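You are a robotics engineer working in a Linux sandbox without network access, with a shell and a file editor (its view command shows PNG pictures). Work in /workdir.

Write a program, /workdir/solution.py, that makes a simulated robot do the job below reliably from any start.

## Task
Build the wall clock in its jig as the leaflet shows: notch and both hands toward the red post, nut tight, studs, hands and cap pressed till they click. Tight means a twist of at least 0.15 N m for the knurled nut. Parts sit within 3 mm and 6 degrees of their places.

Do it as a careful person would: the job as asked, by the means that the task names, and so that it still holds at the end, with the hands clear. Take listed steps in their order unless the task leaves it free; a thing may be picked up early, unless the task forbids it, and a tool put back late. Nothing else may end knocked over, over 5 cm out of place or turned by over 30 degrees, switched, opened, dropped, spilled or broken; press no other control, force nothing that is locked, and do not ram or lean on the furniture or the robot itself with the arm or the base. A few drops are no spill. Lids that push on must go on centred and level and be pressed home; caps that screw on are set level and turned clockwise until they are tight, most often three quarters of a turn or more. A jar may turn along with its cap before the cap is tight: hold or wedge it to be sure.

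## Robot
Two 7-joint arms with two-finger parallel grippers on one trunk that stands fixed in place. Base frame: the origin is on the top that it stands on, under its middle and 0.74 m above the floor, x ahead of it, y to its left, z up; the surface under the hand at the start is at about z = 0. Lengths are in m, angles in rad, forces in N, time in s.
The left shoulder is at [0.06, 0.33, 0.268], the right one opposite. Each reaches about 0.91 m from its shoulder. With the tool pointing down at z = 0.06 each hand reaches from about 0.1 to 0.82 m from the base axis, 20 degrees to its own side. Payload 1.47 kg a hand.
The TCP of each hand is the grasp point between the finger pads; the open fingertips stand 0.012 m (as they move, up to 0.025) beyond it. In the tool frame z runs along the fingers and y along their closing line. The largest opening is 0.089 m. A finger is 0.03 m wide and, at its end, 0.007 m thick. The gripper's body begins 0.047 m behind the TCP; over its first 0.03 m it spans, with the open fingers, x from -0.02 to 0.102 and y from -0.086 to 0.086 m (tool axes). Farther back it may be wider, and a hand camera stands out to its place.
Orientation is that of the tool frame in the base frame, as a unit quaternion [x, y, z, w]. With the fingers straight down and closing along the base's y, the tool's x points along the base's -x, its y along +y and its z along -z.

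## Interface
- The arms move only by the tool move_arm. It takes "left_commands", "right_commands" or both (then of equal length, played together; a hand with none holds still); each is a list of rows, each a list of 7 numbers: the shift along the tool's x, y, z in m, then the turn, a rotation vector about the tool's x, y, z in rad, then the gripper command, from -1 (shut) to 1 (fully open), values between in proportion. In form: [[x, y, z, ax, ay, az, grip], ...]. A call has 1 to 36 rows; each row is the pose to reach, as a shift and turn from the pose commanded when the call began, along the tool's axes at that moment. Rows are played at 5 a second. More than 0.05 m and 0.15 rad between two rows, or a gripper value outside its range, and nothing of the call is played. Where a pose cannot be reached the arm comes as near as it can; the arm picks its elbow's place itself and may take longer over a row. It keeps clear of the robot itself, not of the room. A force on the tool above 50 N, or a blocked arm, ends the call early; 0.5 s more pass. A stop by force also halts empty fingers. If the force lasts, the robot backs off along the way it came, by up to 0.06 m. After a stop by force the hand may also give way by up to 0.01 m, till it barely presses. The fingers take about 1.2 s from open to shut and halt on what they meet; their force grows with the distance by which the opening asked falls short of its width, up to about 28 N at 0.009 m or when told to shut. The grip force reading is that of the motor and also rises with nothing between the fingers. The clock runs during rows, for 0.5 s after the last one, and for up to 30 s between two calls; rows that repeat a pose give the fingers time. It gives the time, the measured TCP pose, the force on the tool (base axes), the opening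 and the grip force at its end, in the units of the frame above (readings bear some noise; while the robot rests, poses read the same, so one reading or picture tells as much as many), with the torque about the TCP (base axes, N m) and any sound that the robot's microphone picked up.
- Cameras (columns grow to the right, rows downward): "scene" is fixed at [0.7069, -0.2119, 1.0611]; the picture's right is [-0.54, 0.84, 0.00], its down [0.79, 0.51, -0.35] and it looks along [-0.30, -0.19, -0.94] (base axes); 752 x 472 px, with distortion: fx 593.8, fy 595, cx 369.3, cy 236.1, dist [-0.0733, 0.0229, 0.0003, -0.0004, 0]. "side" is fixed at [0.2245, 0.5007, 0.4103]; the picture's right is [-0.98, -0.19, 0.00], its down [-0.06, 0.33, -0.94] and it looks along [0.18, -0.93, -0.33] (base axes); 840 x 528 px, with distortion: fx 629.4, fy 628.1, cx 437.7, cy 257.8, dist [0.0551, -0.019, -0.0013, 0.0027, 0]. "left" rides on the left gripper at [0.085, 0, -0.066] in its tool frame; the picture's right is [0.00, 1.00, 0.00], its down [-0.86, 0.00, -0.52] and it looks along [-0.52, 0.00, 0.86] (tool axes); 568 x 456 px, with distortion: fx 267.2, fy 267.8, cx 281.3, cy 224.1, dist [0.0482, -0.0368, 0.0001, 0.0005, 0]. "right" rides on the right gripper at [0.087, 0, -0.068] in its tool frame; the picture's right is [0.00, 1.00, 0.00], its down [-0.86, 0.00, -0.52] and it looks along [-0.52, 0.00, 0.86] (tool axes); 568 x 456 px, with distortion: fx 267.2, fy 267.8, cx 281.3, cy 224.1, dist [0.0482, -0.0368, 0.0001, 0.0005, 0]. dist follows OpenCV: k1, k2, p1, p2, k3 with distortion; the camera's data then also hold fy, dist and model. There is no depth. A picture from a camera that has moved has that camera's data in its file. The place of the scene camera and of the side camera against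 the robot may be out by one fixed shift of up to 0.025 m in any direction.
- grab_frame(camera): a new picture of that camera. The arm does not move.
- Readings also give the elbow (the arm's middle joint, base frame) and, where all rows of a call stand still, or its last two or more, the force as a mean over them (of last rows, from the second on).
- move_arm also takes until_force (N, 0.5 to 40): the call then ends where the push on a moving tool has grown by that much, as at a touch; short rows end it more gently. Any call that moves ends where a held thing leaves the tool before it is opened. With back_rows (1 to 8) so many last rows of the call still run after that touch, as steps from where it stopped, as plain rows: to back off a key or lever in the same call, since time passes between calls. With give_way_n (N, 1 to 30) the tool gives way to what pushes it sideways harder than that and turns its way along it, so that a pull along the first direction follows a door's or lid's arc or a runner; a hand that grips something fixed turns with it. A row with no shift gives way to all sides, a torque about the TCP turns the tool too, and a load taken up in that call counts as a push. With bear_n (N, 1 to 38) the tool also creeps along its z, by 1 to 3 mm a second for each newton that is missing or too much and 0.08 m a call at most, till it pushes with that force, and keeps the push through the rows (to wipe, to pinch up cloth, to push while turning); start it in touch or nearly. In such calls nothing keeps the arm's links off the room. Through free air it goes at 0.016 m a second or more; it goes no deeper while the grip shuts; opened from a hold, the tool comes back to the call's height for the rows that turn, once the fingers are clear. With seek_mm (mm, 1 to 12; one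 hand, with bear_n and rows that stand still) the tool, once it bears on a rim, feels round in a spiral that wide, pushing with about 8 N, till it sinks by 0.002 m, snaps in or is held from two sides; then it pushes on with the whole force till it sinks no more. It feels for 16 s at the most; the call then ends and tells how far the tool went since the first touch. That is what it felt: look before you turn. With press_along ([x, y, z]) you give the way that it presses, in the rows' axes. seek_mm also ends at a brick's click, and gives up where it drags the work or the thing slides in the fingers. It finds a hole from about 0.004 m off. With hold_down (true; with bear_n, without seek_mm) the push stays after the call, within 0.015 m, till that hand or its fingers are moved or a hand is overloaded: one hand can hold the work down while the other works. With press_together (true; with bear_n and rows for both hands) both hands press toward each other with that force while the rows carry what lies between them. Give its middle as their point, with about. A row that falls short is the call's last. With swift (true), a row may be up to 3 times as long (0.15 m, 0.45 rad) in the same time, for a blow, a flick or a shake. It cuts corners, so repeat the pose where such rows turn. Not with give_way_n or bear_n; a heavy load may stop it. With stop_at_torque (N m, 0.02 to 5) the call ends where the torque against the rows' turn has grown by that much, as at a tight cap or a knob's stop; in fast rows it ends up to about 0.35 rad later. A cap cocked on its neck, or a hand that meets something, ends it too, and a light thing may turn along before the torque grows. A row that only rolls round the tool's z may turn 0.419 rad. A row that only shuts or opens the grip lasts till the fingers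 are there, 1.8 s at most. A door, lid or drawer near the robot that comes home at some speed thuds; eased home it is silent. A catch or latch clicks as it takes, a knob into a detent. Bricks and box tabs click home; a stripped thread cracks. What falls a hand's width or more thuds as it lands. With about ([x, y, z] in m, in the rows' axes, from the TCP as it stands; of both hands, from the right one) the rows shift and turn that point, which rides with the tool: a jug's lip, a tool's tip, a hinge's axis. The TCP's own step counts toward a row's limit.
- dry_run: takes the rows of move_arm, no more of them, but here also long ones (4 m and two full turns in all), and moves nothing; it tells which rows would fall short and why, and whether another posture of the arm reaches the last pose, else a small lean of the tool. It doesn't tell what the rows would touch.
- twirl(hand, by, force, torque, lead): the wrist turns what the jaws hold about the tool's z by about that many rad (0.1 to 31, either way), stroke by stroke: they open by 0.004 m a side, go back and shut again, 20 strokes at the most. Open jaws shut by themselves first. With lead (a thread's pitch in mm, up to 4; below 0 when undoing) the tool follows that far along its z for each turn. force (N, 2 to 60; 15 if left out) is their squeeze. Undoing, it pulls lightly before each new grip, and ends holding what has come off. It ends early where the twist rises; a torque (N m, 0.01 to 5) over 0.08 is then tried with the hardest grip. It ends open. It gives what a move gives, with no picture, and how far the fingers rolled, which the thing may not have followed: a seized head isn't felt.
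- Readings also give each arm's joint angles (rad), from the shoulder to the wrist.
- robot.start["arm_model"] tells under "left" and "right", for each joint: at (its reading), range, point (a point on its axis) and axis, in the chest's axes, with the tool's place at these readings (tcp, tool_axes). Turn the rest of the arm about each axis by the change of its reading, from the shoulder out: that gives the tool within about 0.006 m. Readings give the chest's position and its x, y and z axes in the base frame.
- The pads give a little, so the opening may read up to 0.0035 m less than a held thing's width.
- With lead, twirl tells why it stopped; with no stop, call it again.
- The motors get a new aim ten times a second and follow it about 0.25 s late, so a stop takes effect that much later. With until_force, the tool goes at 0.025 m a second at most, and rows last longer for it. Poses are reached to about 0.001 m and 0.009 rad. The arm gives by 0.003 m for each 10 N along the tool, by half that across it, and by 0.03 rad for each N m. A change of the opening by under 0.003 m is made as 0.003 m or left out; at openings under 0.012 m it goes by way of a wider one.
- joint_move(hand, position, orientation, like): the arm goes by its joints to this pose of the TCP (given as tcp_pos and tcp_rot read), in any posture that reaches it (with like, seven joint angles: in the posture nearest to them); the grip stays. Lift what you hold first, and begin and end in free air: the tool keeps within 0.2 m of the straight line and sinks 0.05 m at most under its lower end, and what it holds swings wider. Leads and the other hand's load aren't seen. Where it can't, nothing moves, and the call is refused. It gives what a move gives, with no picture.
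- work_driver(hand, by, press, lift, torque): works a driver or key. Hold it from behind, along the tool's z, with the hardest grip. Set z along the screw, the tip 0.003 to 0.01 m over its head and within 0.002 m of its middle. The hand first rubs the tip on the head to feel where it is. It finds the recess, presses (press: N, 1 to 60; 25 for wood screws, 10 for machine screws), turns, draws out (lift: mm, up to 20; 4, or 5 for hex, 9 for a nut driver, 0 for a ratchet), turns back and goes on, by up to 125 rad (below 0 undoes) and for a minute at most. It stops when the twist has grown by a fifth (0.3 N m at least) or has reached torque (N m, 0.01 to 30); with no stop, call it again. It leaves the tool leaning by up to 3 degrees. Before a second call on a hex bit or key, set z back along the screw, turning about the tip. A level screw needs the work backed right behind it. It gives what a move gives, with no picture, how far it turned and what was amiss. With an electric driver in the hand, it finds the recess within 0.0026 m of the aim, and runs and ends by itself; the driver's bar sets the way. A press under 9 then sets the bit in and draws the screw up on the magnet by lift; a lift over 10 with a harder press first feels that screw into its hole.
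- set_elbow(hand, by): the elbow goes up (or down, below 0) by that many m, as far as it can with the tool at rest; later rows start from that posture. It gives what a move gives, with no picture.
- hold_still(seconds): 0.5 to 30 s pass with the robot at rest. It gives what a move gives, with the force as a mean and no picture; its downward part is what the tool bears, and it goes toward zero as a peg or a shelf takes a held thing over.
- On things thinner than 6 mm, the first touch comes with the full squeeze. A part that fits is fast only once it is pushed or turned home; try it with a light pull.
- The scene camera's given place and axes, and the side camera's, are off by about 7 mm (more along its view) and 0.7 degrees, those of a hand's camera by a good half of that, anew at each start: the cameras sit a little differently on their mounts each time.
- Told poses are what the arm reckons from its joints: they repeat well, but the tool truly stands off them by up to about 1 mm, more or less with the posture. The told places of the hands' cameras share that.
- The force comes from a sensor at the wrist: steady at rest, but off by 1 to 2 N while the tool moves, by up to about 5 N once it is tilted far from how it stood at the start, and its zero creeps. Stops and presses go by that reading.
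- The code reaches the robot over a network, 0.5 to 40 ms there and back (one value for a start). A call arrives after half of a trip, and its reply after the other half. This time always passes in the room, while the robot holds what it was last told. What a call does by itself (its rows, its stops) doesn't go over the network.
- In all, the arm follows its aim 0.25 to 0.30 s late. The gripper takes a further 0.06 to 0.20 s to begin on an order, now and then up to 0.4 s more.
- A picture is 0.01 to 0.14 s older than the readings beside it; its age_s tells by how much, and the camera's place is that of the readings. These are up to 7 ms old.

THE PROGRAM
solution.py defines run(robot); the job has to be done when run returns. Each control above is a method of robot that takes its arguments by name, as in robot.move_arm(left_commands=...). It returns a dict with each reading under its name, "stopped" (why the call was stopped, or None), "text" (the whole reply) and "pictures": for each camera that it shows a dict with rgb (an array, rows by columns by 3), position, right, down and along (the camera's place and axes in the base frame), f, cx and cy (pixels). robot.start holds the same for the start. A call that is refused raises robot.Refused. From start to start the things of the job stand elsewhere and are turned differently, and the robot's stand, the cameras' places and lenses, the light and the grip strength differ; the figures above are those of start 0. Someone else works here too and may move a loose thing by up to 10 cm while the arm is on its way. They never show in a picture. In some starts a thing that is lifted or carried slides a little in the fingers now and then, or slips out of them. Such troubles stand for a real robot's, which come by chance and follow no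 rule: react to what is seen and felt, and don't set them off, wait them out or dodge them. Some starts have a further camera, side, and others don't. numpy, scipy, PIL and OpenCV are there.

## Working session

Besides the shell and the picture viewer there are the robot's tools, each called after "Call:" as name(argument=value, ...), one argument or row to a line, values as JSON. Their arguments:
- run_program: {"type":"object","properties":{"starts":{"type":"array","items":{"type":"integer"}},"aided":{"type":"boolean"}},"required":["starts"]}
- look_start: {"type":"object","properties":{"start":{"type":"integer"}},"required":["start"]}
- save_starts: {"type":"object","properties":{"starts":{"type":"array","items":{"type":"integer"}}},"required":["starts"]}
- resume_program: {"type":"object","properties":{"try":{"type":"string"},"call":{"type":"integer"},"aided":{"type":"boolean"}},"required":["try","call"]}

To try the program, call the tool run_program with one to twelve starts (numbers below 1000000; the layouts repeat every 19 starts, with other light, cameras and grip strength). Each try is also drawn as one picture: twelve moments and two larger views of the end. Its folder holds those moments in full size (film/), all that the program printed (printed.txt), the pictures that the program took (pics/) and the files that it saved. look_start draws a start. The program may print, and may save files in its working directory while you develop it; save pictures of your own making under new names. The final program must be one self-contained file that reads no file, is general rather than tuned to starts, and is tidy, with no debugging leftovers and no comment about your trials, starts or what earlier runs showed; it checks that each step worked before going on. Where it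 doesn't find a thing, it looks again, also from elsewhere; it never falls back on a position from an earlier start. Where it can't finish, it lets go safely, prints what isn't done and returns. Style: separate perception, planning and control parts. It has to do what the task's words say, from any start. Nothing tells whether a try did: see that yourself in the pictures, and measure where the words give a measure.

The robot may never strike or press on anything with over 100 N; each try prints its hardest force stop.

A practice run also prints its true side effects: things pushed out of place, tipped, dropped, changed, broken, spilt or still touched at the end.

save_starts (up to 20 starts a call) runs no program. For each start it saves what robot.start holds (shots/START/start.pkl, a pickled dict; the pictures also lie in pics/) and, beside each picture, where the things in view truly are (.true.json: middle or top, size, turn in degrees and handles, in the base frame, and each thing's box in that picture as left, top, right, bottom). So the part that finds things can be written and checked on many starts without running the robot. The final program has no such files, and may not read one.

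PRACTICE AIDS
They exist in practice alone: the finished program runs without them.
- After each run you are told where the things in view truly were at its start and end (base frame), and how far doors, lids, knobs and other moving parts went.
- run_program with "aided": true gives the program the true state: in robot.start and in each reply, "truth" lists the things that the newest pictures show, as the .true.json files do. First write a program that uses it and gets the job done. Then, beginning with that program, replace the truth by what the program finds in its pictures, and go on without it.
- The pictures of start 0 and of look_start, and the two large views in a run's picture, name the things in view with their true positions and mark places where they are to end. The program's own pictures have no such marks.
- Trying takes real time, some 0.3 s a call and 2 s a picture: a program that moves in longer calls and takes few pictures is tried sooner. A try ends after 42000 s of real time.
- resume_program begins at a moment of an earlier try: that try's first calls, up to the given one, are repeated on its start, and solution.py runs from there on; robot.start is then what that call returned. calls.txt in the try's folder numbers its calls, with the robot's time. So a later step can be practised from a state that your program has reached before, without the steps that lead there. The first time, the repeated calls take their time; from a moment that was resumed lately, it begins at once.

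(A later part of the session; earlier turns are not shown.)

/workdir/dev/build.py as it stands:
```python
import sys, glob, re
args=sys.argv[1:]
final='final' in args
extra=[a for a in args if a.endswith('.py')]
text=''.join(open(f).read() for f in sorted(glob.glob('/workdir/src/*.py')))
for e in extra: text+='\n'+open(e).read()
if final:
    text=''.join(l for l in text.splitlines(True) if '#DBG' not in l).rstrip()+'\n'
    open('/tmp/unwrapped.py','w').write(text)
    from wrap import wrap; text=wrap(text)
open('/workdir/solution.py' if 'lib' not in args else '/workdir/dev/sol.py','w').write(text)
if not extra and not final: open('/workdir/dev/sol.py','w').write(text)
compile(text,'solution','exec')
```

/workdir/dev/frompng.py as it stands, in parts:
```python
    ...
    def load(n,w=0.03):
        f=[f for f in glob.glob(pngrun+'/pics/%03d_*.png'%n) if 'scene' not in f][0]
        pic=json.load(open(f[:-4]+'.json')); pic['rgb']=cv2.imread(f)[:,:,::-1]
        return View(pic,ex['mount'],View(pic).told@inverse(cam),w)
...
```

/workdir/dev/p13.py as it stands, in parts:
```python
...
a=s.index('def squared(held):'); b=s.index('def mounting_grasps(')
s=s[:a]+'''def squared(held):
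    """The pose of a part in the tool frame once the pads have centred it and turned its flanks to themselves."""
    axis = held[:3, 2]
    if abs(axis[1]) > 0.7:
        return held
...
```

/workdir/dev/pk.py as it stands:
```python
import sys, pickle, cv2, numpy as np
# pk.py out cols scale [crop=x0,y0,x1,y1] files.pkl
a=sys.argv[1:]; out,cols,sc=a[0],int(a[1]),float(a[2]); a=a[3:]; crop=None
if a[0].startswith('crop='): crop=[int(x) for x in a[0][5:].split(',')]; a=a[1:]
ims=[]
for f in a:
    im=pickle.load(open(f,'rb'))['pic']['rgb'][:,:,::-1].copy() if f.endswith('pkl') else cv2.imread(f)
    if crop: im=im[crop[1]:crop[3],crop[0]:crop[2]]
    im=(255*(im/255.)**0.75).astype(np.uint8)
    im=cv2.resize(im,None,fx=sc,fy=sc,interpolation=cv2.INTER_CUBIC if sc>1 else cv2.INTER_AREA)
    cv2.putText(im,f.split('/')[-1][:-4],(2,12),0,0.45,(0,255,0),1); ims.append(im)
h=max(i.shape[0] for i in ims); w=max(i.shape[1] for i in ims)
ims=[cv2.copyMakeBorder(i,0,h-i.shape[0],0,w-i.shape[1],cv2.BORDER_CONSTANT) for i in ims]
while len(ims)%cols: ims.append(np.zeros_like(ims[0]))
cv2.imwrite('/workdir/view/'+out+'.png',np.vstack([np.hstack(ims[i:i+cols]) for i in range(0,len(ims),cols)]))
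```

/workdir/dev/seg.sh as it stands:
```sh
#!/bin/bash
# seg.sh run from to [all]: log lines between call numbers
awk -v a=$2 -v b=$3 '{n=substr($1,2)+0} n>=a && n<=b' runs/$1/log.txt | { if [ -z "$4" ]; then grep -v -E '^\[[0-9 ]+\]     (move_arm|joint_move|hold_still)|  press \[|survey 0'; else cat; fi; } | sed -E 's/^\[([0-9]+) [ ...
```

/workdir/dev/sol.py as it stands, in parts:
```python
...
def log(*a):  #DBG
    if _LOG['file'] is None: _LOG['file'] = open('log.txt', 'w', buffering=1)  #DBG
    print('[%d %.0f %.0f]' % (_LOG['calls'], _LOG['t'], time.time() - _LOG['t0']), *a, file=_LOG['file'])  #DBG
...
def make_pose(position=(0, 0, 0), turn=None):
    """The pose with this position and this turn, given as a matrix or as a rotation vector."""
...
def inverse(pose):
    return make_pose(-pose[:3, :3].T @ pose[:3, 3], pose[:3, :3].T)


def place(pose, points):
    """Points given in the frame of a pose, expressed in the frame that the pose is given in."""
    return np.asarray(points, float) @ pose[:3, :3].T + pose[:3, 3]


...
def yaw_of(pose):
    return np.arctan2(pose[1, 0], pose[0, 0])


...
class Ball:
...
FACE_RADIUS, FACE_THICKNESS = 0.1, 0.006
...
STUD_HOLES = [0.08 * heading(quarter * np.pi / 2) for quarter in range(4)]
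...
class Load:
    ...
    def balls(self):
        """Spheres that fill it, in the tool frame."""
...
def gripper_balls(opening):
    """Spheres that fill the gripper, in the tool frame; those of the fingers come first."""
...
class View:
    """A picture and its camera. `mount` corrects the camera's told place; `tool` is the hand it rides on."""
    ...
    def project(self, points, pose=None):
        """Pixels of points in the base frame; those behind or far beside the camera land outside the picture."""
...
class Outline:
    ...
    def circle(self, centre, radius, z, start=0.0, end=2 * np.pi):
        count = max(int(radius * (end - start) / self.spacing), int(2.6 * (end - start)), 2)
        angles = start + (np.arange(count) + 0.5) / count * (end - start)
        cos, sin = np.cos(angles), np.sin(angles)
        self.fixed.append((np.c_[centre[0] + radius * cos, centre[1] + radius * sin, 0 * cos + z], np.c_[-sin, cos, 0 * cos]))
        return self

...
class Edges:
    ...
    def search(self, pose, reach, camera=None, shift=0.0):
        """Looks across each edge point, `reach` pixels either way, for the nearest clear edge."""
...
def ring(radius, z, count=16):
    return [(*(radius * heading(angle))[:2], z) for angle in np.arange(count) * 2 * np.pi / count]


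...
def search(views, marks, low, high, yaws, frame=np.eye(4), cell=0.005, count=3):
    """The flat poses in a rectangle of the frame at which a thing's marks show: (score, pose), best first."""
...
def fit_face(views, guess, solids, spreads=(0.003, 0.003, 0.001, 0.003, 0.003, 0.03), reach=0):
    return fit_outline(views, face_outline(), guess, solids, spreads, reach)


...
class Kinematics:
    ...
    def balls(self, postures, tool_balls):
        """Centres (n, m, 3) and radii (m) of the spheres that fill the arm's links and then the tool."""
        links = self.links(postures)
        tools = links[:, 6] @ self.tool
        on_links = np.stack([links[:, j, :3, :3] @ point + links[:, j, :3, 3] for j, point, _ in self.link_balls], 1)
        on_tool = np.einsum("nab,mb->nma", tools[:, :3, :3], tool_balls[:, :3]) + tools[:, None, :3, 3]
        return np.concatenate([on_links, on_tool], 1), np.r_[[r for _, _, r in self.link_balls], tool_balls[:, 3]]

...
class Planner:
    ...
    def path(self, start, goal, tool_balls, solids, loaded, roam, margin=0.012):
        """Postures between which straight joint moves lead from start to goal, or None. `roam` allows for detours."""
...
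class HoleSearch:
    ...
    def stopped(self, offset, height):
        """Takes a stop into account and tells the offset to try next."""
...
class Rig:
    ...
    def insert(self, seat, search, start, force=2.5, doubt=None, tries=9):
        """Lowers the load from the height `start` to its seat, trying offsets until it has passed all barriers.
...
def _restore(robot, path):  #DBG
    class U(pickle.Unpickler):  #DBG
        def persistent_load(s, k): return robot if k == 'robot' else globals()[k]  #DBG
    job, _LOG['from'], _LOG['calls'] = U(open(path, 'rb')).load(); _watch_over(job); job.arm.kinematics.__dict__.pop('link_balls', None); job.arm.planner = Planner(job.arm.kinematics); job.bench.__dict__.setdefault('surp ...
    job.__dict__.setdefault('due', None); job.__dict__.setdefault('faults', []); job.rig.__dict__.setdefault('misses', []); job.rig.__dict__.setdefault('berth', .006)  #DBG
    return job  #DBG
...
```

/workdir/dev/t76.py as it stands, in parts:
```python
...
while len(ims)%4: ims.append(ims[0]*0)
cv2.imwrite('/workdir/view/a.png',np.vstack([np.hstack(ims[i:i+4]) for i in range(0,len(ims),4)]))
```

```bash
cd /workdir && sed -n 6p src/60_debug.py | cut -c250-; python3 dev/build.py lib; cat > dev/t91.py <<'EOF'
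import sys, glob, pickle, re, numpy as np
sys.path.insert(0,'dev')
import sol; from sol import *
sol.log=lambda *a:None
class R: pass
np.set_printoptions(precision=2,suppress=True)
for run in sys.argv[1:]:
    import os
    st='runs/%s/state_06.pk'%run
    job=sol._restore(R(),st if os.path.exists(st) else st.replace('06.pk','05.pk')); b=job.bench; m=job.scout.scene_mount
    print(run)
    for f in sorted(glob.glob('runs/%s/*heldface.pkl'%run)+glob.glob('runs/%s/*stopped.pkl'%run)):
        d=pickle.load(open(f,'rb'))
        if d['tool'] is not None: continue
        v=View(d['pic'],m); exp=d['tool_']@d['load'][1]@make_pose(FACE_THICKNESS*Z) if 'load' in d else d['tool_']@d['held']@make_pose(FACE_THICKNESS*Z)
        c,r=job.arm.kinematics.balls(d['q'],gripper_balls(d['w'])[-23:]); S=[Ball(*x) for x in zip(c[0],r)]
        face,sup=fit_face([v],exp,S,(0.005,0.005,1e-6,1e-6,1e-6,.05),6)
        face,sup=fit_face([v],face,S,(0.005,0.005,1e-6,1e-6,1e-6,.05),3)
        e=inverse(b.jig)@exp; g=inverse(b.jig)@face
        print(f[-17:-4],'exp',e[:3,3]*1e3,round(np.degrees(yaw_of(e)),2),'seen',g[:2,3]*1e3,round(np.degrees(yaw_of(g)),2),'notch',place(g,.098*X)[:2]*1e3-(98,0),round(sup,2))
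EOF
python3 dev/t91.py 059_start254 065_start265 065_start266
```

```text
 rig.bench.shaft, 'load': ld and (ld.thing.name, ld.held)}, open('%04d_%s.pkl' % (_LOG['calls'], name), 'wb'))  #DBG
059_start254
0187_heldface exp [ -0.79  -0.66 122.43] 0.07 seen [ 0.18 -0.9 ] 0.02 notch [ 0.18 -0.87] 0.88
/0199_stopped exp [-0.6  -0.73 82.78] 0.07 seen [0.71 1.  ] 1.27 notch [0.68 3.17] 0.88
/0210_stopped exp [-0.74 -0.26 82.15] 0.68 seen [0.67 1.44] 1.82 notch [0.61 4.55] 0.88
/0217_stopped exp [-0.52 -0.34 86.96] -0.4 seen [0.83 1.27] 0.87 notch [0.82 2.76] 0.88
/0227_stopped exp [-0.7  -0.45 81.6 ] 0.43 seen [0.77 1.48] 1.61 notch [0.72 4.23] 0.84
/0232_stopped exp [-0.37 -0.51 85.67] -1.46 seen [1.39 0.78] -0.53 notch [ 1.38 -0.12] 0.88
/0239_stopped exp [-0.42  0.05 81.79] 1.48 seen [0.97 1.52] 2.69 notch [0.85 6.12] 0.88
/0249_stopped exp [-0.7  -0.98 82.7 ] -0.22 seen [0.6  0.81] 0.94 notch [0.59 2.41] 0.85
/0255_stopped exp [-1.04 -0.61 81.04] -3.34 seen [0.51 1.09] -2.29 notch [ 0.42 -2.82] 0.89
/0265_stopped exp [-0.18 -0.71 83.36] 1.15 seen [1.5  0.94] 2.36 notch [1.41 4.98] 0.85
/0276_stopped exp [ 0.09 -0.55 92.21] -1.71 seen [2.1  1.36] -0.54 notch [2.1  0.43] 0.89
/0287_stopped exp [-0.9   0.15 83.37] -1.64 seen [1.39 1.45] -0.56 notch [1.38 0.49] 0.85
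/0291_stopped exp [-0.75 -0.26 88.11] 3.04 seen [1.21 1.22] 4.14 notch [0.95 8.31] 0.88
/0303_stopped exp [-0.72 -0.83 81.5 ] -0.29 seen [0.94 1.32] 0.93 notch [0.91 2.92] 0.86
/0313_stopped exp [-0.92 -0.58 82.84] 1.3 seen [1.03 1.14] 2.64 notch [0.93 5.64] 0.83
/0322_stopped exp [-1.06 -0.36 83.17] -3.31 seen [1.07 1.1 ] -2.15 notch [ 1.   -2.57] 0.85
/0328_stopped exp [-0.67  0.09 87.87] 0.5 seen [1.8  1.43] 1.5 notch [1.77 4.  ] 0.92
0357_heldface exp [ -0.61  -0.42 121.87] -0.19 seen [ 0.56 -0.29] -0.45 notch [ 0.56 -1.06] 0.89
065_start265
0167_heldface exp [  0.14   0.19 122.13] -0.04 seen [-2.92 -2.97] -0.25 notch [-2.93 -3.39] 0.77
/0171_stopped exp [-0.63  0.04 99.92] -0.13 seen [3.11 4.  ] 0.52 notch [3.11 4.89] 0.83
/0175_stopped exp [-2.26 -0.18 99.42] -0.13 seen [0.31 2.43] 0.16 notch [0.31 2.71] 0.86
/0179_stopped exp [ -1.55   1.75 111.54] -0.21 seen [3.06 6.71] 0.39 notch [3.06 7.37] 0.86
/0185_stopped exp [-0.57 -2.3  92.31] -0.13 seen [1.77 0.27] 0.39 notch [1.77 0.95] 0.84
/0191_stopped exp [-0.93 -3.55 91.17] 0.36 seen [3.53 1.65] 1.35 notch [3.5  3.96] 0.87
/0196_stopped exp [ 0.56 -2.   99.34] 0.27 seen [3.45 1.54] 0.95 notch [3.43 3.17] 0.85
/0206_stopped exp [-1.68 -2.58 87.98] -0.13 seen [0.87 0.31] 0.32 notch [0.87 0.87] 0.84
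/0213_stopped exp [-1.44 -2.26 88.58] -1.12 seen [1.06 0.53] -0.49 notch [ 1.06 -0.31] 0.84
/0217_stopped exp [-1.92 -2.32 85.86] 1.42 seen [3.07 3.87] 1.96 notch [3.01 7.22] 0.79
/0223_stopped exp [-1.42 -2.34 90.33] 0.2 seen [2.25 2.51] 0.77 notch [2.24 3.83] 0.83
/0227_stopped exp [-1.87 -1.86 91.33] -0.79 seen [1.23 1.39] -0.06 notch [1.23 1.28] 0.8
/0235_stopped exp [-1.36 -1.87 91.62] 0.36 seen [1.42 0.96] 1.09 notch [1.41 2.82] 0.86
/0243_stopped exp [-1.44 -2.93 91.82] 0.36 seen [ 0.65 -0.64] 0.94 notch [0.63 0.96] 0.83
/0249_stopped exp [-2.32 -2.91 84.14] -0.69 seen [-0.62 -0.69] -0.29 notch [-0.62 -1.18] 0.79
/0254_stopped exp [-1.76 -2.77 85.64] -2.68 seen [2.91 2.9 ] -2.03 notch [ 2.85 -0.58] 0.81
/0262_stopped exp [-1.24 -2.62 86.87] 0.68 seen [1.81 1.48] 1.43 notch [1.78 3.93] 0.79
0291_heldface exp [ -0.05   0.89 121.25] 0.04 seen [-1.11 -0.01] -0.3 notch [-1.11 -0.52] 0.88
065_start266
0250_heldface exp [ -0.54   1.28 121.86] 0.03 seen [1.43 1.06] -0.52 notch [1.42 0.17] 0.72
/0253_stopped exp [-0.63  1.25 90.85] -0.1 seen [-0.69  1.23] 0.06 notch [-0.69  1.33] 0.88
/0259_stopped exp [-0.28 -0.24 90.75] -0.1 seen [ 2.78 -0.98] -0.88 notch [ 2.77 -2.48] 0.9
/0269_stopped exp [ 0.52  0.19 98.6 ] -0.02 seen [ 3.06 -1.01] -0.78 notch [ 3.05 -2.34] 0.78
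/0276_stopped exp [-1.17 -0.6  92.  ] -0.18 seen [ 1.4 -1.3] -0.88 notch [ 1.39 -2.8 ] 0.77
/0281_stopped exp [-1.2   0.12 91.65] -0.1 seen [ 1.59 -0.81] -0.83 notch [ 1.58 -2.23] 0.87
/0286_stopped exp [-1.33  1.33 86.88] -0.02 seen [1.62 0.33] -0.87 notch [ 1.61 -1.15] 0.89
```

```bash
cd /workdir && cat > dev/t92.py <<'EOF'
import sys, glob, pickle, re, os, numpy as np
sys.path.insert(0,'dev')
import sol; from sol import *
sol.log=lambda *a:None
class R: pass
tiles=[]
for f in sys.argv[1:]:
    run=os.path.dirname(f); st=run+'/state_06.pk'
    job=sol._restore(R(),st if os.path.exists(st) else st.replace('06.pk','05.pk')); b=job.bench; m=job.scout.scene_mount
    d=pickle.load(open(f,'rb'))
    v=View(d['pic'],m); exp=d['tool_']@d['load'][1]@make_pose(FACE_THICKNESS*Z)
    c,r=job.arm.kinematics.balls(d['q'],gripper_balls(d['w'])[-23:]); S=[Ball(*x) for x in zip(c[0],r)]
    face,sup=fit_face([v],exp,S,(0.005,0.005,1e-6,1e-6,1e-6,.05),6)
    cx,cy=v.project(exp[None,:3,3])[0].astype(int); K=4
    im=cv2.resize(np.array(d['pic']['rgb'])[cy-85:cy+85,cx-85:cx+85,::-1],None,fx=K,fy=K,interpolation=cv2.INTER_CUBIC).copy()
    for P,col in ((face,(0,0,255)),):
        pts=np.r_[ring(.1,0),np.array([(*h[:2],0) for h in STUD_HOLES]),[(0,0,0)]]
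        for p in v.project(place(P,pts)): cv2.circle(im,tuple(((p-(cx-85,cy-85)+.5)*K).astype(int)),1,col,-1)
    tiles.append(im)
cv2.imwrite('view/a.png',np.vstack([np.hstack(tiles[i:i+2]) for i in range(0,len(tiles),2)]))
EOF
python3 dev/t92.py runs/065_start265/0167_heldface.pkl runs/065_start265/0291_heldface.pkl runs/065_start265/0217_stopped.pkl runs/065_start265/0249_stopped.pkl; grep -n "^def face_outline" -A22 src/2*.py | cut -d- -f3- ; grep -n "^def disc_outline" -A8 src/2*.py | cut -d- -f3-; grep -n "^def fit_outline" -B62 -A50 src/20*.py | sed 's/^[0-9]*[-:]//'
```

```text
src/20_perception.py:268:def face_outline():
    """The edges of the clock face; its frame lies in its top, with x toward the notch."""
    outline = Outline(0.004).circle((0, 0), FACE_RADIUS, 0, 0.07, 2 * np.pi - 0.07)
    outline.spacing = 0.0015
    for hole in STUD_HOLES:
        outline.circle(hole, 0.0056, 0).circle(hole, 0.0031, 0)
    corners = [(FACE_RADIUS, NOTCH_HALF_WIDTH, 0), (NOTCH_ROOT, NOTCH_HALF_WIDTH, 0),
               (NOTCH_ROOT, -NOTCH_HALF_WIDTH, 0), (FACE_RADIUS, -NOTCH_HALF_WIDTH, 0)]
    for start, end in zip(corners, corners[1:]):
        outline.line(start, end)
    return outline


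def part_outline(part, overturned=False):
    outline, top = Outline(0.0012), 0.0 if overturned else part.height
    if part is not CAP:
        outline.circle((0, 0), part.hole, top)
    if part is not HANGER:
        outline.circle((0, 0), part.radius, top)
    for (start, end), side in itertools.product(zip(part.blade, part.blade[1:]), (-1, 1)):
        start, end = (np.array([x, side * y, min(top, 0.0018)]) for x, y in (start, end))
        if part is HANGER:
            if start[1] == end[1]:
src/20_perception.py:264:def disc_outline():
    return Outline(0.004).circle((0, 0), FACE_RADIUS, 0)


def face_outline():
    """The edges of the clock face; its frame lies in its top, with x toward the notch."""
    outline = Outline(0.004).circle((0, 0), FACE_RADIUS, 0, 0.07, 2 * np.pi - 0.07)
    outline.spacing = 0.0015
    for hole in STUD_HOLES:
        pixels = self.view.project(place(pose, self.points), camera)
        along = self.view.project(place(pose, self.points + 1e-4 * self.directions), camera) - pixels + 1e-9
        return pixels, unit(along[:, ::-1] * (1, -1))

    def best_shift(self, pose, reach):
        """The shift in the picture, of at most `reach` pixels, at which the edges match best, and that match."""
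        pixels, normals = self.projected(pose)
        steps = np.arange(-reach, reach + 0.1, 1.0 if reach < 12 else 1.5)
        shifts = np.stack(np.meshgrid(steps, steps), -1).reshape(-1, 1, 2)
        every = slice(None, None, len(pixels) // 200 + 1)
        match = np.minimum(self.contrast(pixels[every] + shifts, normals[every]), 14).mean(1)
        return shifts[np.argmax(match), 0], match.max()

    def search(self, pose, reach, camera=None, shift=0.0):
        """Looks across each edge point, `reach` pixels either way, for the nearest clear edge."""
        pixels, self.normals = self.projected(pose, camera)
        pixels = pixels + shift
        offsets = np.arange(-reach - 0.5, reach + 0.6, 0.5)
        strength = self.contrast(pixels[:, None] + offsets[:, None] * self.normals[:, None], self.normals[:, None])
        left, middle, right = strength[:, :-2], strength[:, 1:-1], strength[:, 2:]
        merit = np.sqrt(middle) * ((middle >= left) & (middle > right)) * np.exp(-0.5 * (offsets[1:-1] / reach) ** 2)
        rows, best = np.arange(len(pixels)), np.argmax(merit, 1)
        left, middle, right = left[rows, best], middle[rows, best], right[rows, best]
        fine = np.clip((right - left) / np.maximum(2 * middle - left - right, 1e-6) / 2, -0.5, 0.5)
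        self.found = pixels + (offsets[1:-1][best] + 0.5 * fine)[:, None] * self.normals
        self.weights = np.clip((middle - 3) / 14, 0, 1) * (merit[rows, best] > 0)

    def errors(self, pose, camera=None):
        return ((self.view.project(place(pose, self.points), camera) - self.found) * self.normals).sum(1)

    def support(self, pose, camera=None, within=0.8):
        """The share of the edge points that the picture bears out."""
        if not len(self.points):
            return 0.0
        return float(np.mean((np.abs(self.errors(pose, camera)) < within) & (self.weights > 0.2)))


def refine(edge_sets, model, spreads, reaches=(4, 2.5, 1.5), shifts=None):
    """Finds the parameters for which `model` (parameters, index of the view -> pose, camera pose) fits the edges.

    `spreads` tells how far each parameter is likely to be from 0."""
    spreads = np.array(spreads, float)
    values = np.zeros(len(spreads))
    for stage, reach in enumerate(reaches):
        for index, edges in enumerate(edge_sets):
            pose, camera = model(values * spreads, index)
            edges.search(pose, reach, camera, shifts[index] if shifts and not stage else 0.0)
        weights = np.concatenate([edges.weights for edges in edge_sets])

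        def errors(trial):
            return np.concatenate([edges.errors(*model(trial * spreads, index)) for index, edges in enumerate(edge_sets)])

        for iteration in range(5):
            error = errors(values)
            if iteration in (0, 2):
                slope = np.stack([errors(values + 1e-3 * step) - error for step in np.eye(len(values))], 1) / 1e-3
            tolerance = 0.3 * reach if stage or iteration or not shifts else 1e3
            trust = 2.0 * weights / (1 + (error / tolerance) ** 2)
            values -= np.linalg.solve(slope.T @ (slope * trust[:, None]) + np.eye(len(values)), slope.T @ (trust * error) + values)
    return values * spreads


def fit_outline(views, outline, guess, solids=(), spreads=(0.004, 0.004, 0.001, 0.001, 0.001, 0.05), reach=0,
                image_of=None, reaches=(4, 2.5, 1.5), margin=0.002):
    """The pose near the guess at which an outline fits the views, and the share of its edges that was found."""
    edge_sets = [Edges(view, outline, guess, solids, image_of and image_of(view), margin) for view in views]
    edge_sets = [edges for edges in edge_sets if len(edges.points) >= 8]
    if not edge_sets:
        return guess, 0.0
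    shifts = [edges.best_shift(guess, reach)[0] for edges in edge_sets] if reach else None
    change = refine(edge_sets, lambda p, index: (guess @ make_pose(p[:3], p[3:]), None), spreads, reaches, shifts)
    pose = guess @ make_pose(change[:3], change[3:])
    _LOG['edges'] = (edge_sets, pose)  #DBG
    return pose, float(np.average([edges.support(pose) for edges in edge_sets], weights=[len(e.points) for e in edge_sets]))


def jig_outline():
    outline = Outline(0.004).rectangle(PLATE_LOW, PLATE_HIGH, PLATE_HIGH[2])
    for half in (HOUSING_HALF, POCKET_HALF):
        outline.rectangle((-half, -half), (half, half), HOUSING_TOP)
    for post in POSTS:
        outline.circle(post, POST_RADIUS, POST_TOP).column(post, POST_RADIUS, 0.02, POST_TOP - 0.002)
    return outline.column(RED_POST, RED_POST_RADIUS, 0.015, RED_POST_TOP - 0.002)


def board_outline():
    outline = Outline(0.004).rectangle(np.negative(BOARD_HALF), BOARD_HALF, BOARD_TOP)
    for hole in BOARD_HOLES:
        outline.circle(hole, 0.0028, BOARD_TOP)
    for (x, y), half in RIDGES:
        for side, end in itertools.product((-1, 1), repeat=2):
            outline.line((x + end * 0.011, y + side * half, RIDGE_TOP), (x + end * 0.018, y + side * half, RIDGE_TOP))
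    return outline


def disc_outline():
    return Outline(0.004).circle((0, 0), FACE_RADIUS, 0)


def face_outline():
    """The edges of the clock face; its frame lies in its top, with x toward the notch."""
    outline = Outline(0.004).circle((0, 0), FACE_RADIUS, 0, 0.07, 2 * np.pi - 0.07)
    outline.spacing = 0.0015
    for hole in STUD_HOLES:
        outline.circle(hole, 0.0056, 0).circle(hole, 0.0031, 0)
    corners = [(FACE_RADIUS, NOTCH_HALF_WIDTH, 0), (NOTCH_ROOT, NOTCH_HALF_WIDTH, 0),
               (NOTCH_ROOT, -NOTCH_HALF_WIDTH, 0), (FACE_RADIUS, -NOTCH_HALF_WIDTH, 0)]
    for start, end in zip(corners, corners[1:]):
        outline.line(start, end)
    return outline


def part_outline(part, overturned=False):
```

View /workdir/view/a.png

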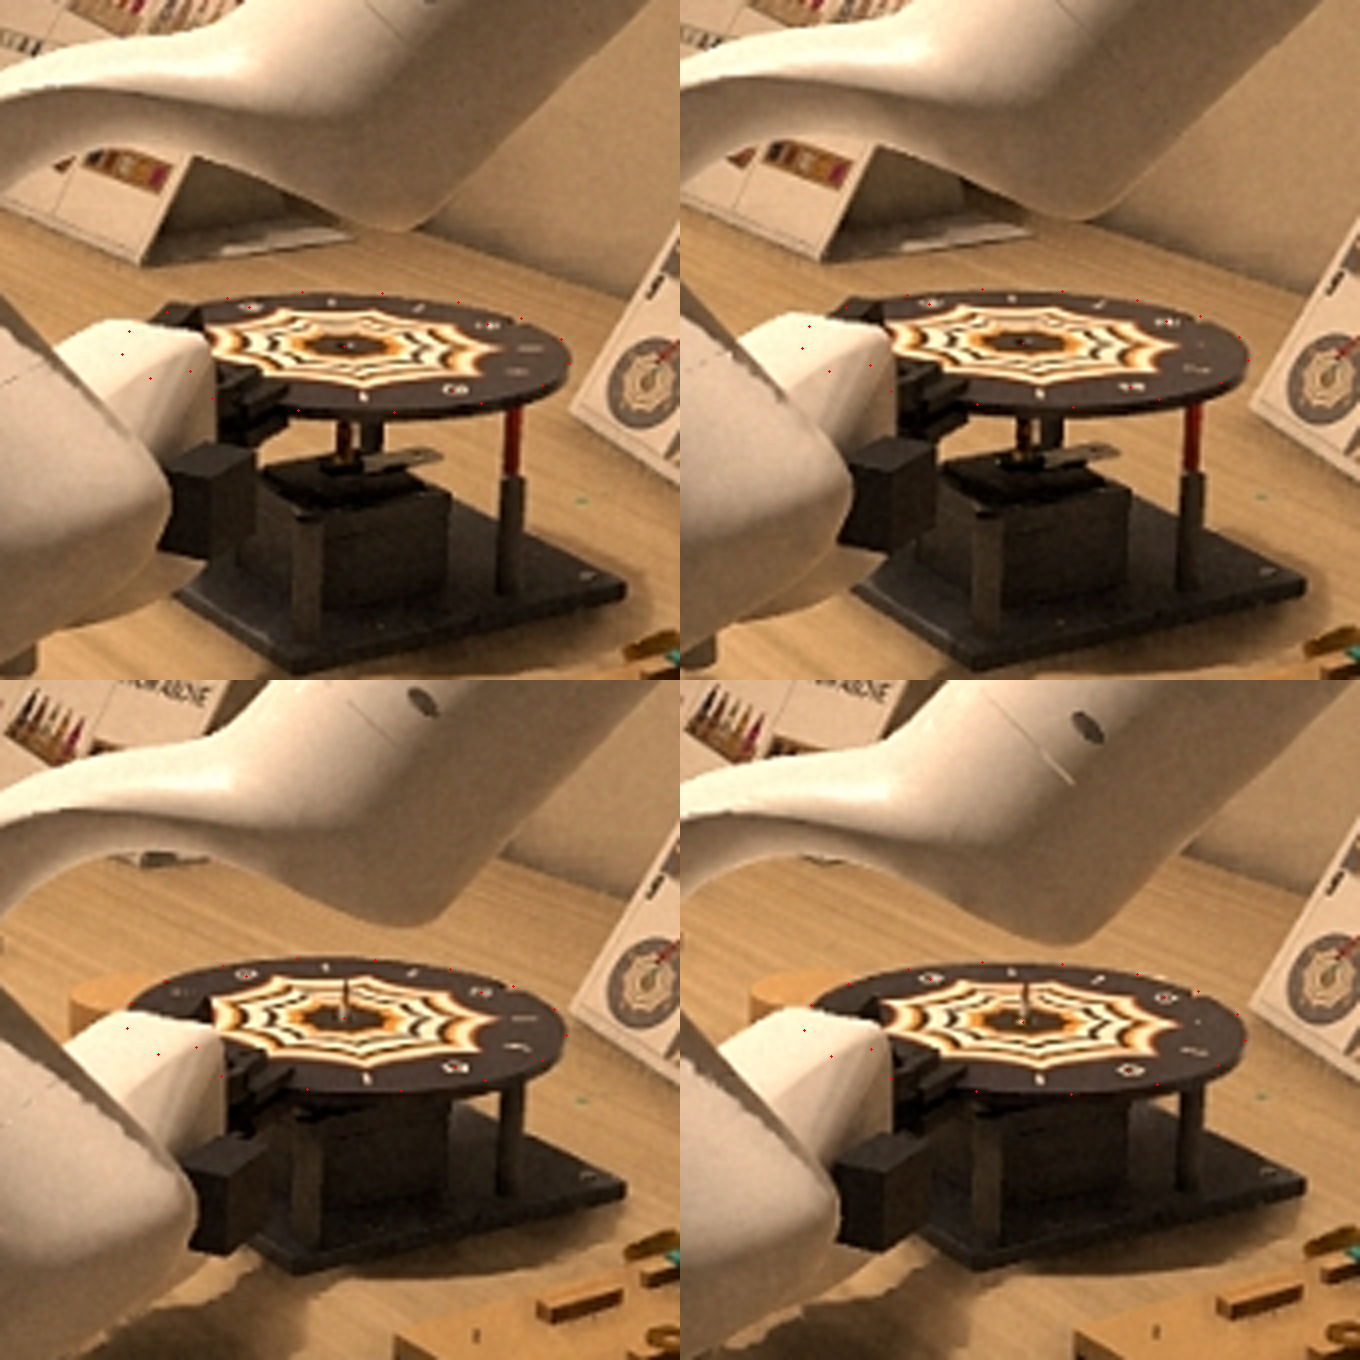

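```bash
cd /workdir && cat > dev/t93.py <<'EOF'
import glob,re
for f in sorted(glob.glob('runs/05[569]_*/log.txt')+glob.glob('runs/065*/log.txt')):
    L=open(f).read().split('\n'); out=[]
    for i,l in enumerate(L):
        if 'insert clock face' in l:
            h=float(l.split('stop')[1].split()[0]); zs=[]; j=i-1
            while 'until_force' in L[j]:
                zs.insert(0,(float(re.search(r' p \[([^\]]*)\]',L[j]).group(1).split()[2]),float(re.search(r' w (\S+)',L[j]).group(1)),float(re.search(r' F \[([^\]]*)\]',L[j]).group(1).split()[2]))); j-=1
            w0=float(re.search(r' w (\S+)',L[j]).group(1))
            if len(zs)>1 and h<74: out.append(' '.join('%.0f/%.1f'%(z-zs[-1][0]+h,w-w0) for z,w,F in zs))
            elif h<74: out.append('(%.1f)'%(zs[-1][1]-w0))
            elif h<79: out.append('X '+' '.join('%.0f/%.1f'%(z-zs[-1][0]+h,w-w0) for z,w,F in zs))
    print(f[14:17],out,end='; ')
EOF
python3 dev/t93.py
```

```text
211 ['(0.0)']; 212 ['(0.0)']; 214 ['(0.0)']; 215 ['(0.0)']; 216 ['(0.0)']; 217 ['(0.0)']; 218 ['(0.0)']; 220 ['72/0.0 66/0.0']; 222 ['(0.0)']; 224 ['(0.0)']; 225 ['(0.0)']; 226 ['(0.0)']; 228 ['(0.0)']; 229 ['(0.0)']; 230 ['(0.0)']; 232 ['(0.0)']; 235 ['(0.0)']; 238 ['(0.0)']; 240 ['(0.0)']; 241 ['(0.0)']; 242 ['79/0.0 69/0.0']; 243 ['(0.0)']; 245 ['(0.0)']; 246 ['77/0.0 70/0.0 68/0.0']; 247 ['(0.0)']; 248 []; 249 ['(0.0)']; 250 ['(0.0)']; 251 ['(0.0)']; 252 ['(0.0)']; 253 ['(0.0)']; 254 ['X 78/0.0 77/0.0 77/0.0', 'X 79/0.0 78/0.0 76/0.0', 'X 80/0.0 77/0.0 76/0.0', 'X 80/0.0 78/0.0 76/0.0', 'X 78/0.0 78/0.0 77/0.0', 'X 79/0.0 77/0.0 75/0.0', 'X 78/0.0 77/0.0 77/0.0', 'X 78/0.0 78/0.0 77/0.0', 'X 80/0.0 78/0.0 76/0.0', 'X 78/0.0 77/0.0 77/0.0', 'X 78/0.0 78/0.0 77/0.0', '(0.0)']; 255 ['(0.0)']; 256 ['(0.0)']; 257 ['(0.0)']; 258 ['(0.0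)']; 259 ['(0.0)']; 260 ['(0.0)']; 261 ['(0.0)']; 262 ['(0.0)']; 263 ['(0.0)']; 264 ['(0.0)']; 265 ['X 79/0.0 79/0.0 78/0.0', '(0.0)']; 266 ['78/0.0 77/0.0 65/0.6']; 267 ['(0.0)']; 268 ['(0.0)']; 269 ['(0.0)']; 270 []; 
```

```bash
cd /workdir && W=170 bash dev/seg.sh 065_start270 140 480 | grep -v "survey" | head -50; ls runs/065_start270 | grep "^01[5-9]" | tr '\n' ' '
```

```text
143 shaft [ 0.34 -0.29 -0.18] 0.778 2
143 STEP 3 the hanger
144 sighting ways 6
151 part hanger [-0.12 0.25 0.59] -0.190 0.917 lean 0.0 cost 2.258e-08 0.065
152 scene [17.35 8.57 29.26] -0.655 0.901 0.901
154 take: touched False short 0.42
156 held [20.97 -0.25 22.85] 20.0
159 POSTURE differs 0.486 [ 0.393 -0.241 -0.061 2.587 -0.023 0.794 1.894]
160 RAISED the hanger slipped out of the fingers
160 TROUBLE the hanger slipped out of the fingers 
161 DROPPED hanger at [ 38.66 -184.81 109.78]
180 match [0.32 0.31 0.26 0.19 0.15]
186 match [0.14 0.13 0.12 0.11 0.11]
192 match [0.26 0.2 0.14 0.14 0.13]
192 fits [0.25, 0.19]
192 stray hanger [ 40.89 -51.04 31.53] [0.032 0.074 0.996] 0.245 0.725 -1.19
198 match [0.28 0.28 0.27 0.25 0.25]
198 fits [0.23, 0.34]
198 stray hanger [-34.86 -40.61 14.33] [-0.148 -0.029 0.988] 0.338 0.625 -4.39
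209 match [0.33 0.31 0.31 0.27 0.23]
215 match [0.27 0.19 0.14 0.14 0.12]
215 fits [0.56, 0.25]
215 stray hanger [ 42.26 -43.82 9.07] [-0.012 -0.044 0.999 ] 0.560 0.525 -2.98
221 match [0.13 0.11 0.1 ]
227 match [0.35 0.26 0.22 0.16 0.16]
227 fits [0.31, 0.4]
227 stray hanger [ 5.39 -30.7 12.46] [ 0.059 -0.030 0.997] 0.395 0.262 -14.51
238 match [0.47 0.28 0.24 0.24]
244 match [0.25 0.22 0.2 0.15 0.14]
244 fits [0.27, 0.26]
244 stray hanger [ 45.93 -13.44 13.4 ] [0.232 0.222 0.946] 0.273 0.9 0.05
250 match [0.2 0.16 0.14]
250 fits [0.46, 0.42]
250 stray hanger [ 2.86 -49.95 35.25] [0.122 0.012 0.992] 0.458 0.962 0.51
256 match [0.17 0.15 0.12 0.11]
291 POSTURE differs 0.274 [ 0.204 -0.019 0.255 2.11 -0.014 0.897 0.119]
297 match [0.59 0.53 0.47 0.35 0.34]
303 match [0.36 0.36 0.3 0.25 0.24]
303 fits [0.28, 0.27]
303 stray hanger [-0.23 65.93 12.2 ] [-0.017 0.010 0.999] 0.279 0.962 0.28
309 match [0.43 0.43 0.41 0.4 0.4 ]
309 fits [0.38, 0.37]
309 stray hanger [-65.75 79.31 -0.82] [ 0.007 -0.061 0.998] 0.384 0.55 -3.91
315 match [0.51 0.42 0.22 0.22 0.21]
315 fits [0.26, 0.29]
315 stray hanger [-84.73 90.69 5.83] [-0.069 0.119 0.990] 0.286 0.6 3.0
346 no path False
346 no path False
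357 match [0.53 0.37 0.29 0.26 0.25]
367 match [0.48 0.4 0.14 0.14]
0151_approach.pkl 0152_scene.pkl 0166_recover.pkl 0169_recover.pkl 0171_survey.pkl 0174_survey.pkl 0177_survey.pkl 0180_survey.pkl 0183_enter_part.pkl 0186_enter_part.pkl 0189_enter_part.pkl 0192_enter_part.pkl 0195_enter_part.pkl 0198_enter_part.pkl 
```

```bash
cd /workdir && python3 dev/pk.py a 3 0.9 runs/065_start270/01{66,69}_recover.pkl runs/065_start270/01{71,74,77,80}_survey.pkl
```

```text
(no output)
```

View /workdir/view/a.png

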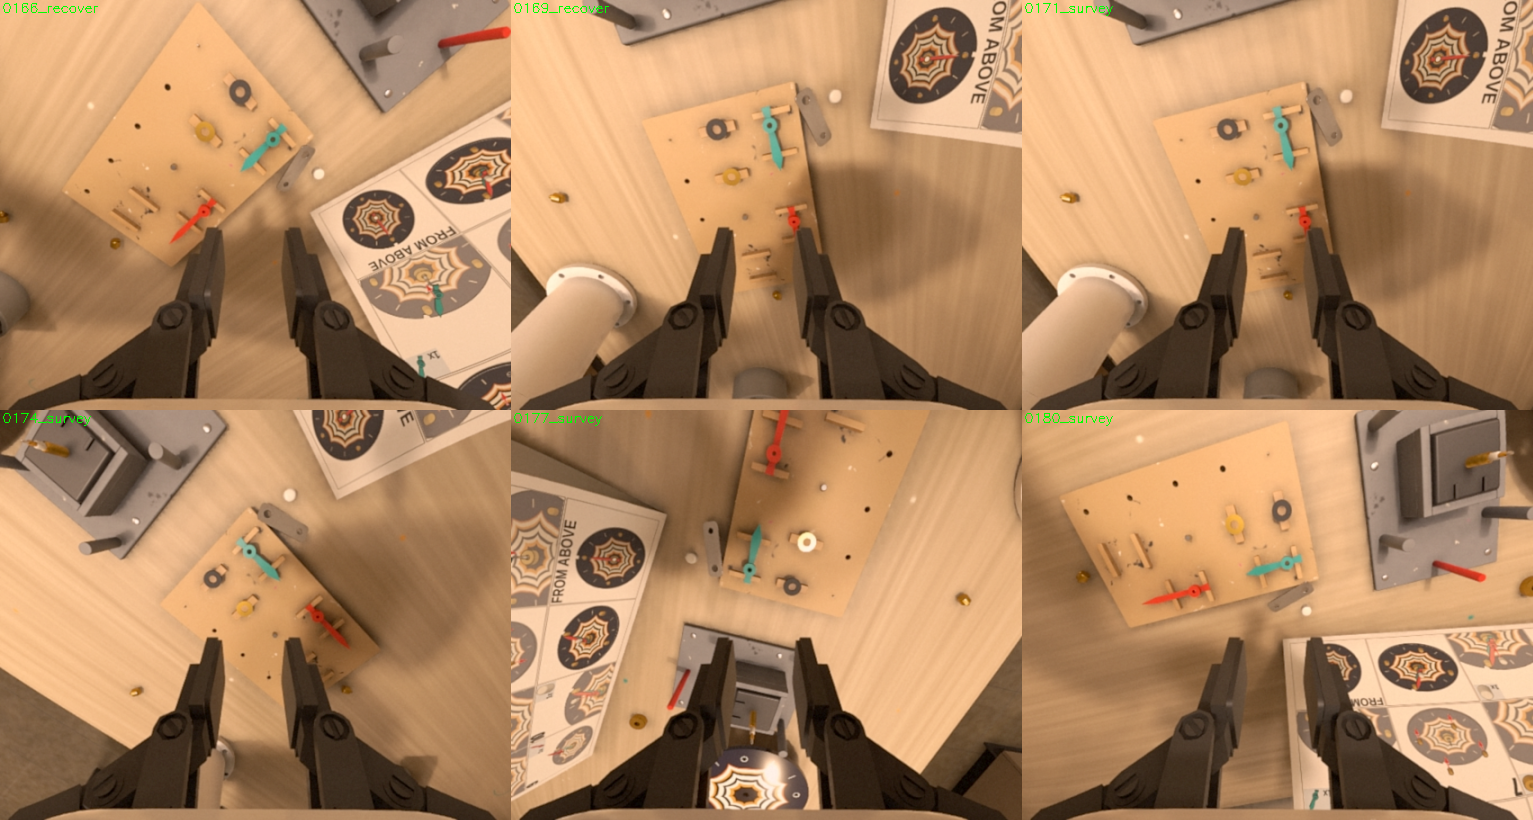

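```bash
cd /workdir && sed -n 160,329p src/24_search.py
```

```text
    radius = np.hypot(*np.mgrid[-6:7, -6:7]) * cell
    inside = cv2.erode(cue, (radius < 0.0035).astype(np.uint8))
    around = cv2.dilate(np.where(seen, cv2.blur(cue, (3, 3)), 0), (np.abs(radius - 0.011) < 0.0012).astype(np.uint8))
    return cv2.dilate(np.clip(inside - around, -0.05, 0.3), np.ones((2, 2), np.uint8))


def hand_cue(part, colours):
    """How much colours are like that of a clock hand."""
    redness = np.log((colours[..., 0] + 10) / (colours[..., 1] + 10))
    return np.clip(-redness / 0.4 - 0.3 if part is HOUR else redness / 0.35 - 1.7, 0, 1)


def part_cue(part, colours, seen, cell):
    """How much a spot stands out from the surface round it in the way that a flat part does."""
    filled = np.where(seen[..., None], colours, np.median(colours[seen], 0) if seen.any() else 0)
    ground = cv2.medianBlur(filled.astype(np.uint8), round(0.05 / cell) | 1)
    red, green, blue = np.moveaxis(np.log((colours + 10) / (ground + 10.0)), -1, 0)
    odd = np.max([np.hypot(red - green, blue - green) / 0.25 - 0.3, green / 0.3 - 0.6, -green / 0.5 - 1.6], 0)
    redness = np.log((colours[..., 0] + 10) / (colours[..., 1] + 10))
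    own = {HANGER: (0.45 - np.abs(redness)) / 0.15, RUBBER: -green / 0.5 - 0.5,
           BRASS: (yellowness(colours) - 0.3) / 0.15}.get(part, hand_cue(part, colours))
    return np.clip(np.minimum(odd, own), 0, 1)


def cue_map(views, grid, cue, solids):
    """A cue at the points of a square grid, averaged over the views that see them."""
    cell = np.linalg.norm((grid[1, 0] - grid[0, 0])[:2])
    coarse = grid[1::3, 1::3]
    total, count = np.zeros((2, *grid.shape[:2]))
    for view in views:
        seen = view.sees(coarse, solids, 0.004, 0.002) & (np.linalg.norm(coarse - view.eye, axis=-1) < 0.5)
        seen = cv2.resize(seen.astype("f"), grid.shape[1::-1]) > 0.99
        weight = seen / np.linalg.norm(grid - view.eye, axis=-1) ** 2
        total += weight * cue(sample(view.image, view.project(grid)), seen, cell)
        count += weight
    return total / (count + 2)


def peaks(strength, least):
    """The places of the peaks of a map, the highest first."""
    places = np.argwhere((strength == ndimage.maximum_filter(strength, 11)) & (strength > least))
    return sorted(map(tuple, places), key=lambda index: -strength[index])


def match_part(views, grid, solids, part):
    """The poses on the surface of a grid at which a flat part's shape stands out, the best first."""
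    oddness = cue_map(views, grid + 0.003 * Z, partial(part_cue, part), solids)
    down, across = (grid[1, 0] - grid[0, 0]) * (1, 1, 0), (grid[0, 1] - grid[0, 0]) * (1, 1, 0)
    steps = np.arange(-int(0.06 / np.linalg.norm(down)), int(0.06 / np.linalg.norm(down)) + 1)
    offsets = steps[:, None, None] * down + steps[:, None] * across
    yaws, scores = np.radians(np.arange(0, 360, 6)) if part.blade else [0.0], []
    for yaw in yaws:
        x, y, _ = np.moveaxis(place(flat_pose(*part.middle[:2], -yaw), offsets), -1, 0)
        inside = (part.margin(x, y) < 0) & (np.hypot(x, y) > part.hole)
        around = np.abs(part.margin(x, y) - 0.005) < 0.002
        scores.append(cv2.filter2D(oddness, -1, inside / inside.sum() - around / around.sum(), borderType=cv2.BORDER_CONSTANT))
    best, turns = np.max(scores, 0), np.argmax(scores, 0)
    _LOG['odd'] = (oddness, best); log('match', np.round([best[index] for index in peaks(best, 0.1)[:5]], 2))  #DBG
    return [flat_pose(*grid[index][:2], yaws[turns[index]], grid[index][2]) @ flat_pose(-part.middle[0], 0) for index in peaks(best, 0.2)]


def locate_part(views, guess, solids, part):
    """The pose of a flat part that may lean, or lie end for end or overturned, and the share of its edges found."""
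    spreads = (0.004, 0.004, 0.005, 0.05 if part.blade else 0.15, 0.15, 0.1 if part.blade else 1e-6)
    guesses = [guess, guess @ flat_pose(2 * part.middle[0], 0, np.pi)] if part is HANGER else [guess]
    guesses += [guess @ make_pose(part.height * Z, np.pi * X)] * (part in (HOUR, MINUTE))
    if not part.blade:
        guesses += [guess @ make_pose(0.004 * Z, 0.35 * heading(yaw)) for yaw in np.arange(6) * np.pi / 3]
    fits = [best_fit(views, part_outline(part, trial[2, 2] < 0), [trial], spreads, solids) for trial in guesses]
    log('fits', [round(fit[1], 2) for fit in fits])  #DBG
    return max(fits, key=lambda fit: fit[1])


def locate_standing(views, guess, part):
    """The pose of a flat part that stands on its rim, and how well its shape then covers the patches of its colour."""
    middle, masks = place(guess, part.middle), []
    for view in views:
        nearby = cv2.circle(np.zeros(view.image.shape[:2]), view.project(middle).astype(int).tolist(), 90, 1, -1)
        masks.append(nearby * part_cue(part, view.image, np.ones(nearby.shape, bool), 0.001))

    def overlap(pose):
        shapes = np.zeros(np.shape(masks), np.uint8)
        for (view, shape), corners in itertools.product(zip(views, shapes), np.split(part.corners, [24])[:1 + bool(part.blade)]):
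            cv2.fillConvexPoly(shape, cv2.convexHull(np.round(view.project(place(pose, corners))).astype(np.int32)), 1)
        return np.mean([2 * mask[shape > 0].sum() / (mask.sum() + shape.sum() + 1) for mask, shape in zip(masks, shapes)])

    def pose_for(trial, side):
        upright = make_pose((-part.middle[0], 0, part.radius), side * np.pi / 2 * X)
        return guess @ flat_pose(part.middle[0], 0) @ flat_pose(*trial[:4]) @ make_pose(turn=trial[4] * Y) @ upright

    def fit(turn, side):
        trial = np.array([0, 0, turn, 0, 0.05])  # x, y, yaw, height and slope
        for _ in range(3):
            simplex = trial + np.r_[np.zeros((1, 5)), np.diag((0.004, 0.003, 0.1, 0.005, 0.1))]
            trial = optimize.fmin(lambda trial: -overlap(pose_for(trial, side)), trial, maxfun=120, disp=False, initial_simplex=simplex)
        return pose_for(trial, side)

    poses = [fit(turn, side) for side in (1, -1) for turn in ((0, np.pi) if part.blade else np.arange(3) * np.pi / 3)]
    log('standing', np.round([overlap(pose) for pose in poses], 2))  #DBG
    pose = max(poses, key=overlap)
    return pose, overlap(pose)


def locate_seated(views, seat, solids, part):
    """The pose of a part on the shaft, where it may be turned or hang cocked, and the share of its edges found."""
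    spreads = (0.001, 0.001, 0.002, 0.1 if part is HANGER else 1e-6, *((0.05, 0.08) if part.blade else (1e-6, 1e-6)))

    def best(turns, lifts):
        guesses = [seat @ flat_pose(0, 0, turn, lift) @ make_pose(turn=45 * lift * bool(part.blade) * Y) for turn in turns for lift in lifts]
        return max((fit_outline(views, part_outline(part), guess, solids, spreads, 4) for guess in guesses), key=lambda fit: fit[1])

    straight = best([0.0], (0.0, 0.002) if part in (HOUR, MINUTE) else [0.0])
    if straight[1] > (0.8 if part is HANGER else 0.55):
        return straight
    other = best(np.arange(45) * np.pi / 22.5 if part.blade else [0.0], (0.0, 0.004, 0.008, 0.012))
    return other if other[1] > max(straight[1], 0.55) else straight


def locate_blade(view, guess, part):
    """How far a clock hand under the fingers is turned from the guess, and how well its colour then fills its blade."""
    xs, ys = np.meshgrid(np.arange(-0.016, 0.075, 0.001), np.linspace(-0.008, 0.008, 33))
    margins = part.margin(xs, ys)
    near = (margins < 0.002) & (np.hypot(xs, ys) > part.radius + 0.002)
    points, signs = np.c_[xs[near], ys[near], np.full(near.sum(), 0.0018)], -np.sign(margins[near])
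    cue, poses = hand_cue(part, view.image), [guess @ flat_pose(0, 0, turn) for turn in np.radians(np.arange(360))]
    covers = [sample(cue, view.project(place(pose, points))) @ signs / np.sum(signs > 0) for pose in poses]
    spreads = (0.002, 0.0005, 0.001, 0.01, 0.03, 0.03)
    pose = fit_outline([view], part_outline(part), poses[np.argmax(covers)], (), spreads, 3, margin=0.0)[0]
    return yaw_of(inverse(guess) @ pose), max(covers)


def shows_rubber(view, pose):
    """Whether the rubber washer lies at this pose: its edges show there, and it is far darker than the rest."""
    pose, support = fit_outline([view], part_outline(RUBBER), pose, (), (0.002, 0.001, 0.002, 0.03, 0.1, 1e-6), 4, margin=0.0)
    shade = np.median(sample(view.image, view.project(place(pose, ring(0.0075, RUBBER.height)))))
    log('rubber', support, shade / np.median(view.image))  #DBG
    return support > 0.3 and shade < 0.45 * np.median(view.image)


def find_items(views, grid, solids, wanted, known):
    """Those of the wanted bodies that the views show on the surface of the grid, apart from the known items.

    Clear finds are taken as they come, doubtful ones afterwards and the best of them first."""
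    wanted, found, candidates = list(wanted), [], []

    def enter(item, mismatch, limit):
        others = solids + [other.ball for other in known + found]
        if mismatch < limit and item.body in wanted and distance_to(others, item.centre) > 0:
            log('found', item.body.name, mm(item.centre), item.axis, mismatch)  #DBG
            found.append(item)
            wanted.remove(item.body)

    for cue, height, bodies in ((brass_cue, 0.006, (STUD_BODY, NUT_BODY)), (cap_cue, CAP.height, (CAP_BODY,))):
        if set(bodies).isdisjoint(wanted):
            continue
        for index in peaks(cue_map(views, grid + height * Z, cue, solids), 0.06)[:18]:
            spot = grid[index] + height * Z
            if set(bodies).isdisjoint(wanted) or distance_to([item.ball for item in known + found], spot) < 0.004:
                continue
            nearest = sorted((view for view in views if view.sees(spot[None], solids, 0.006, 0.002)[0]),
                             key=lambda view: np.linalg.norm(view.eye - spot))[:3]
            fits = [(*locate_body(nearest, body, spot, spot[2] - height, solids), body) for body in bodies]
            pose, mismatch, body = min(fits, key=lambda fit: fit[1])
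            candidates.append((Item(body, pose), mismatch))
            enter(*candidates[-1], MISMATCH_LIMIT / 2)
    for item, mismatch in sorted(candidates, key=lambda candidate: candidate[1]):
        enter(item, mismatch, MISMATCH_LIMIT)
    return found
```

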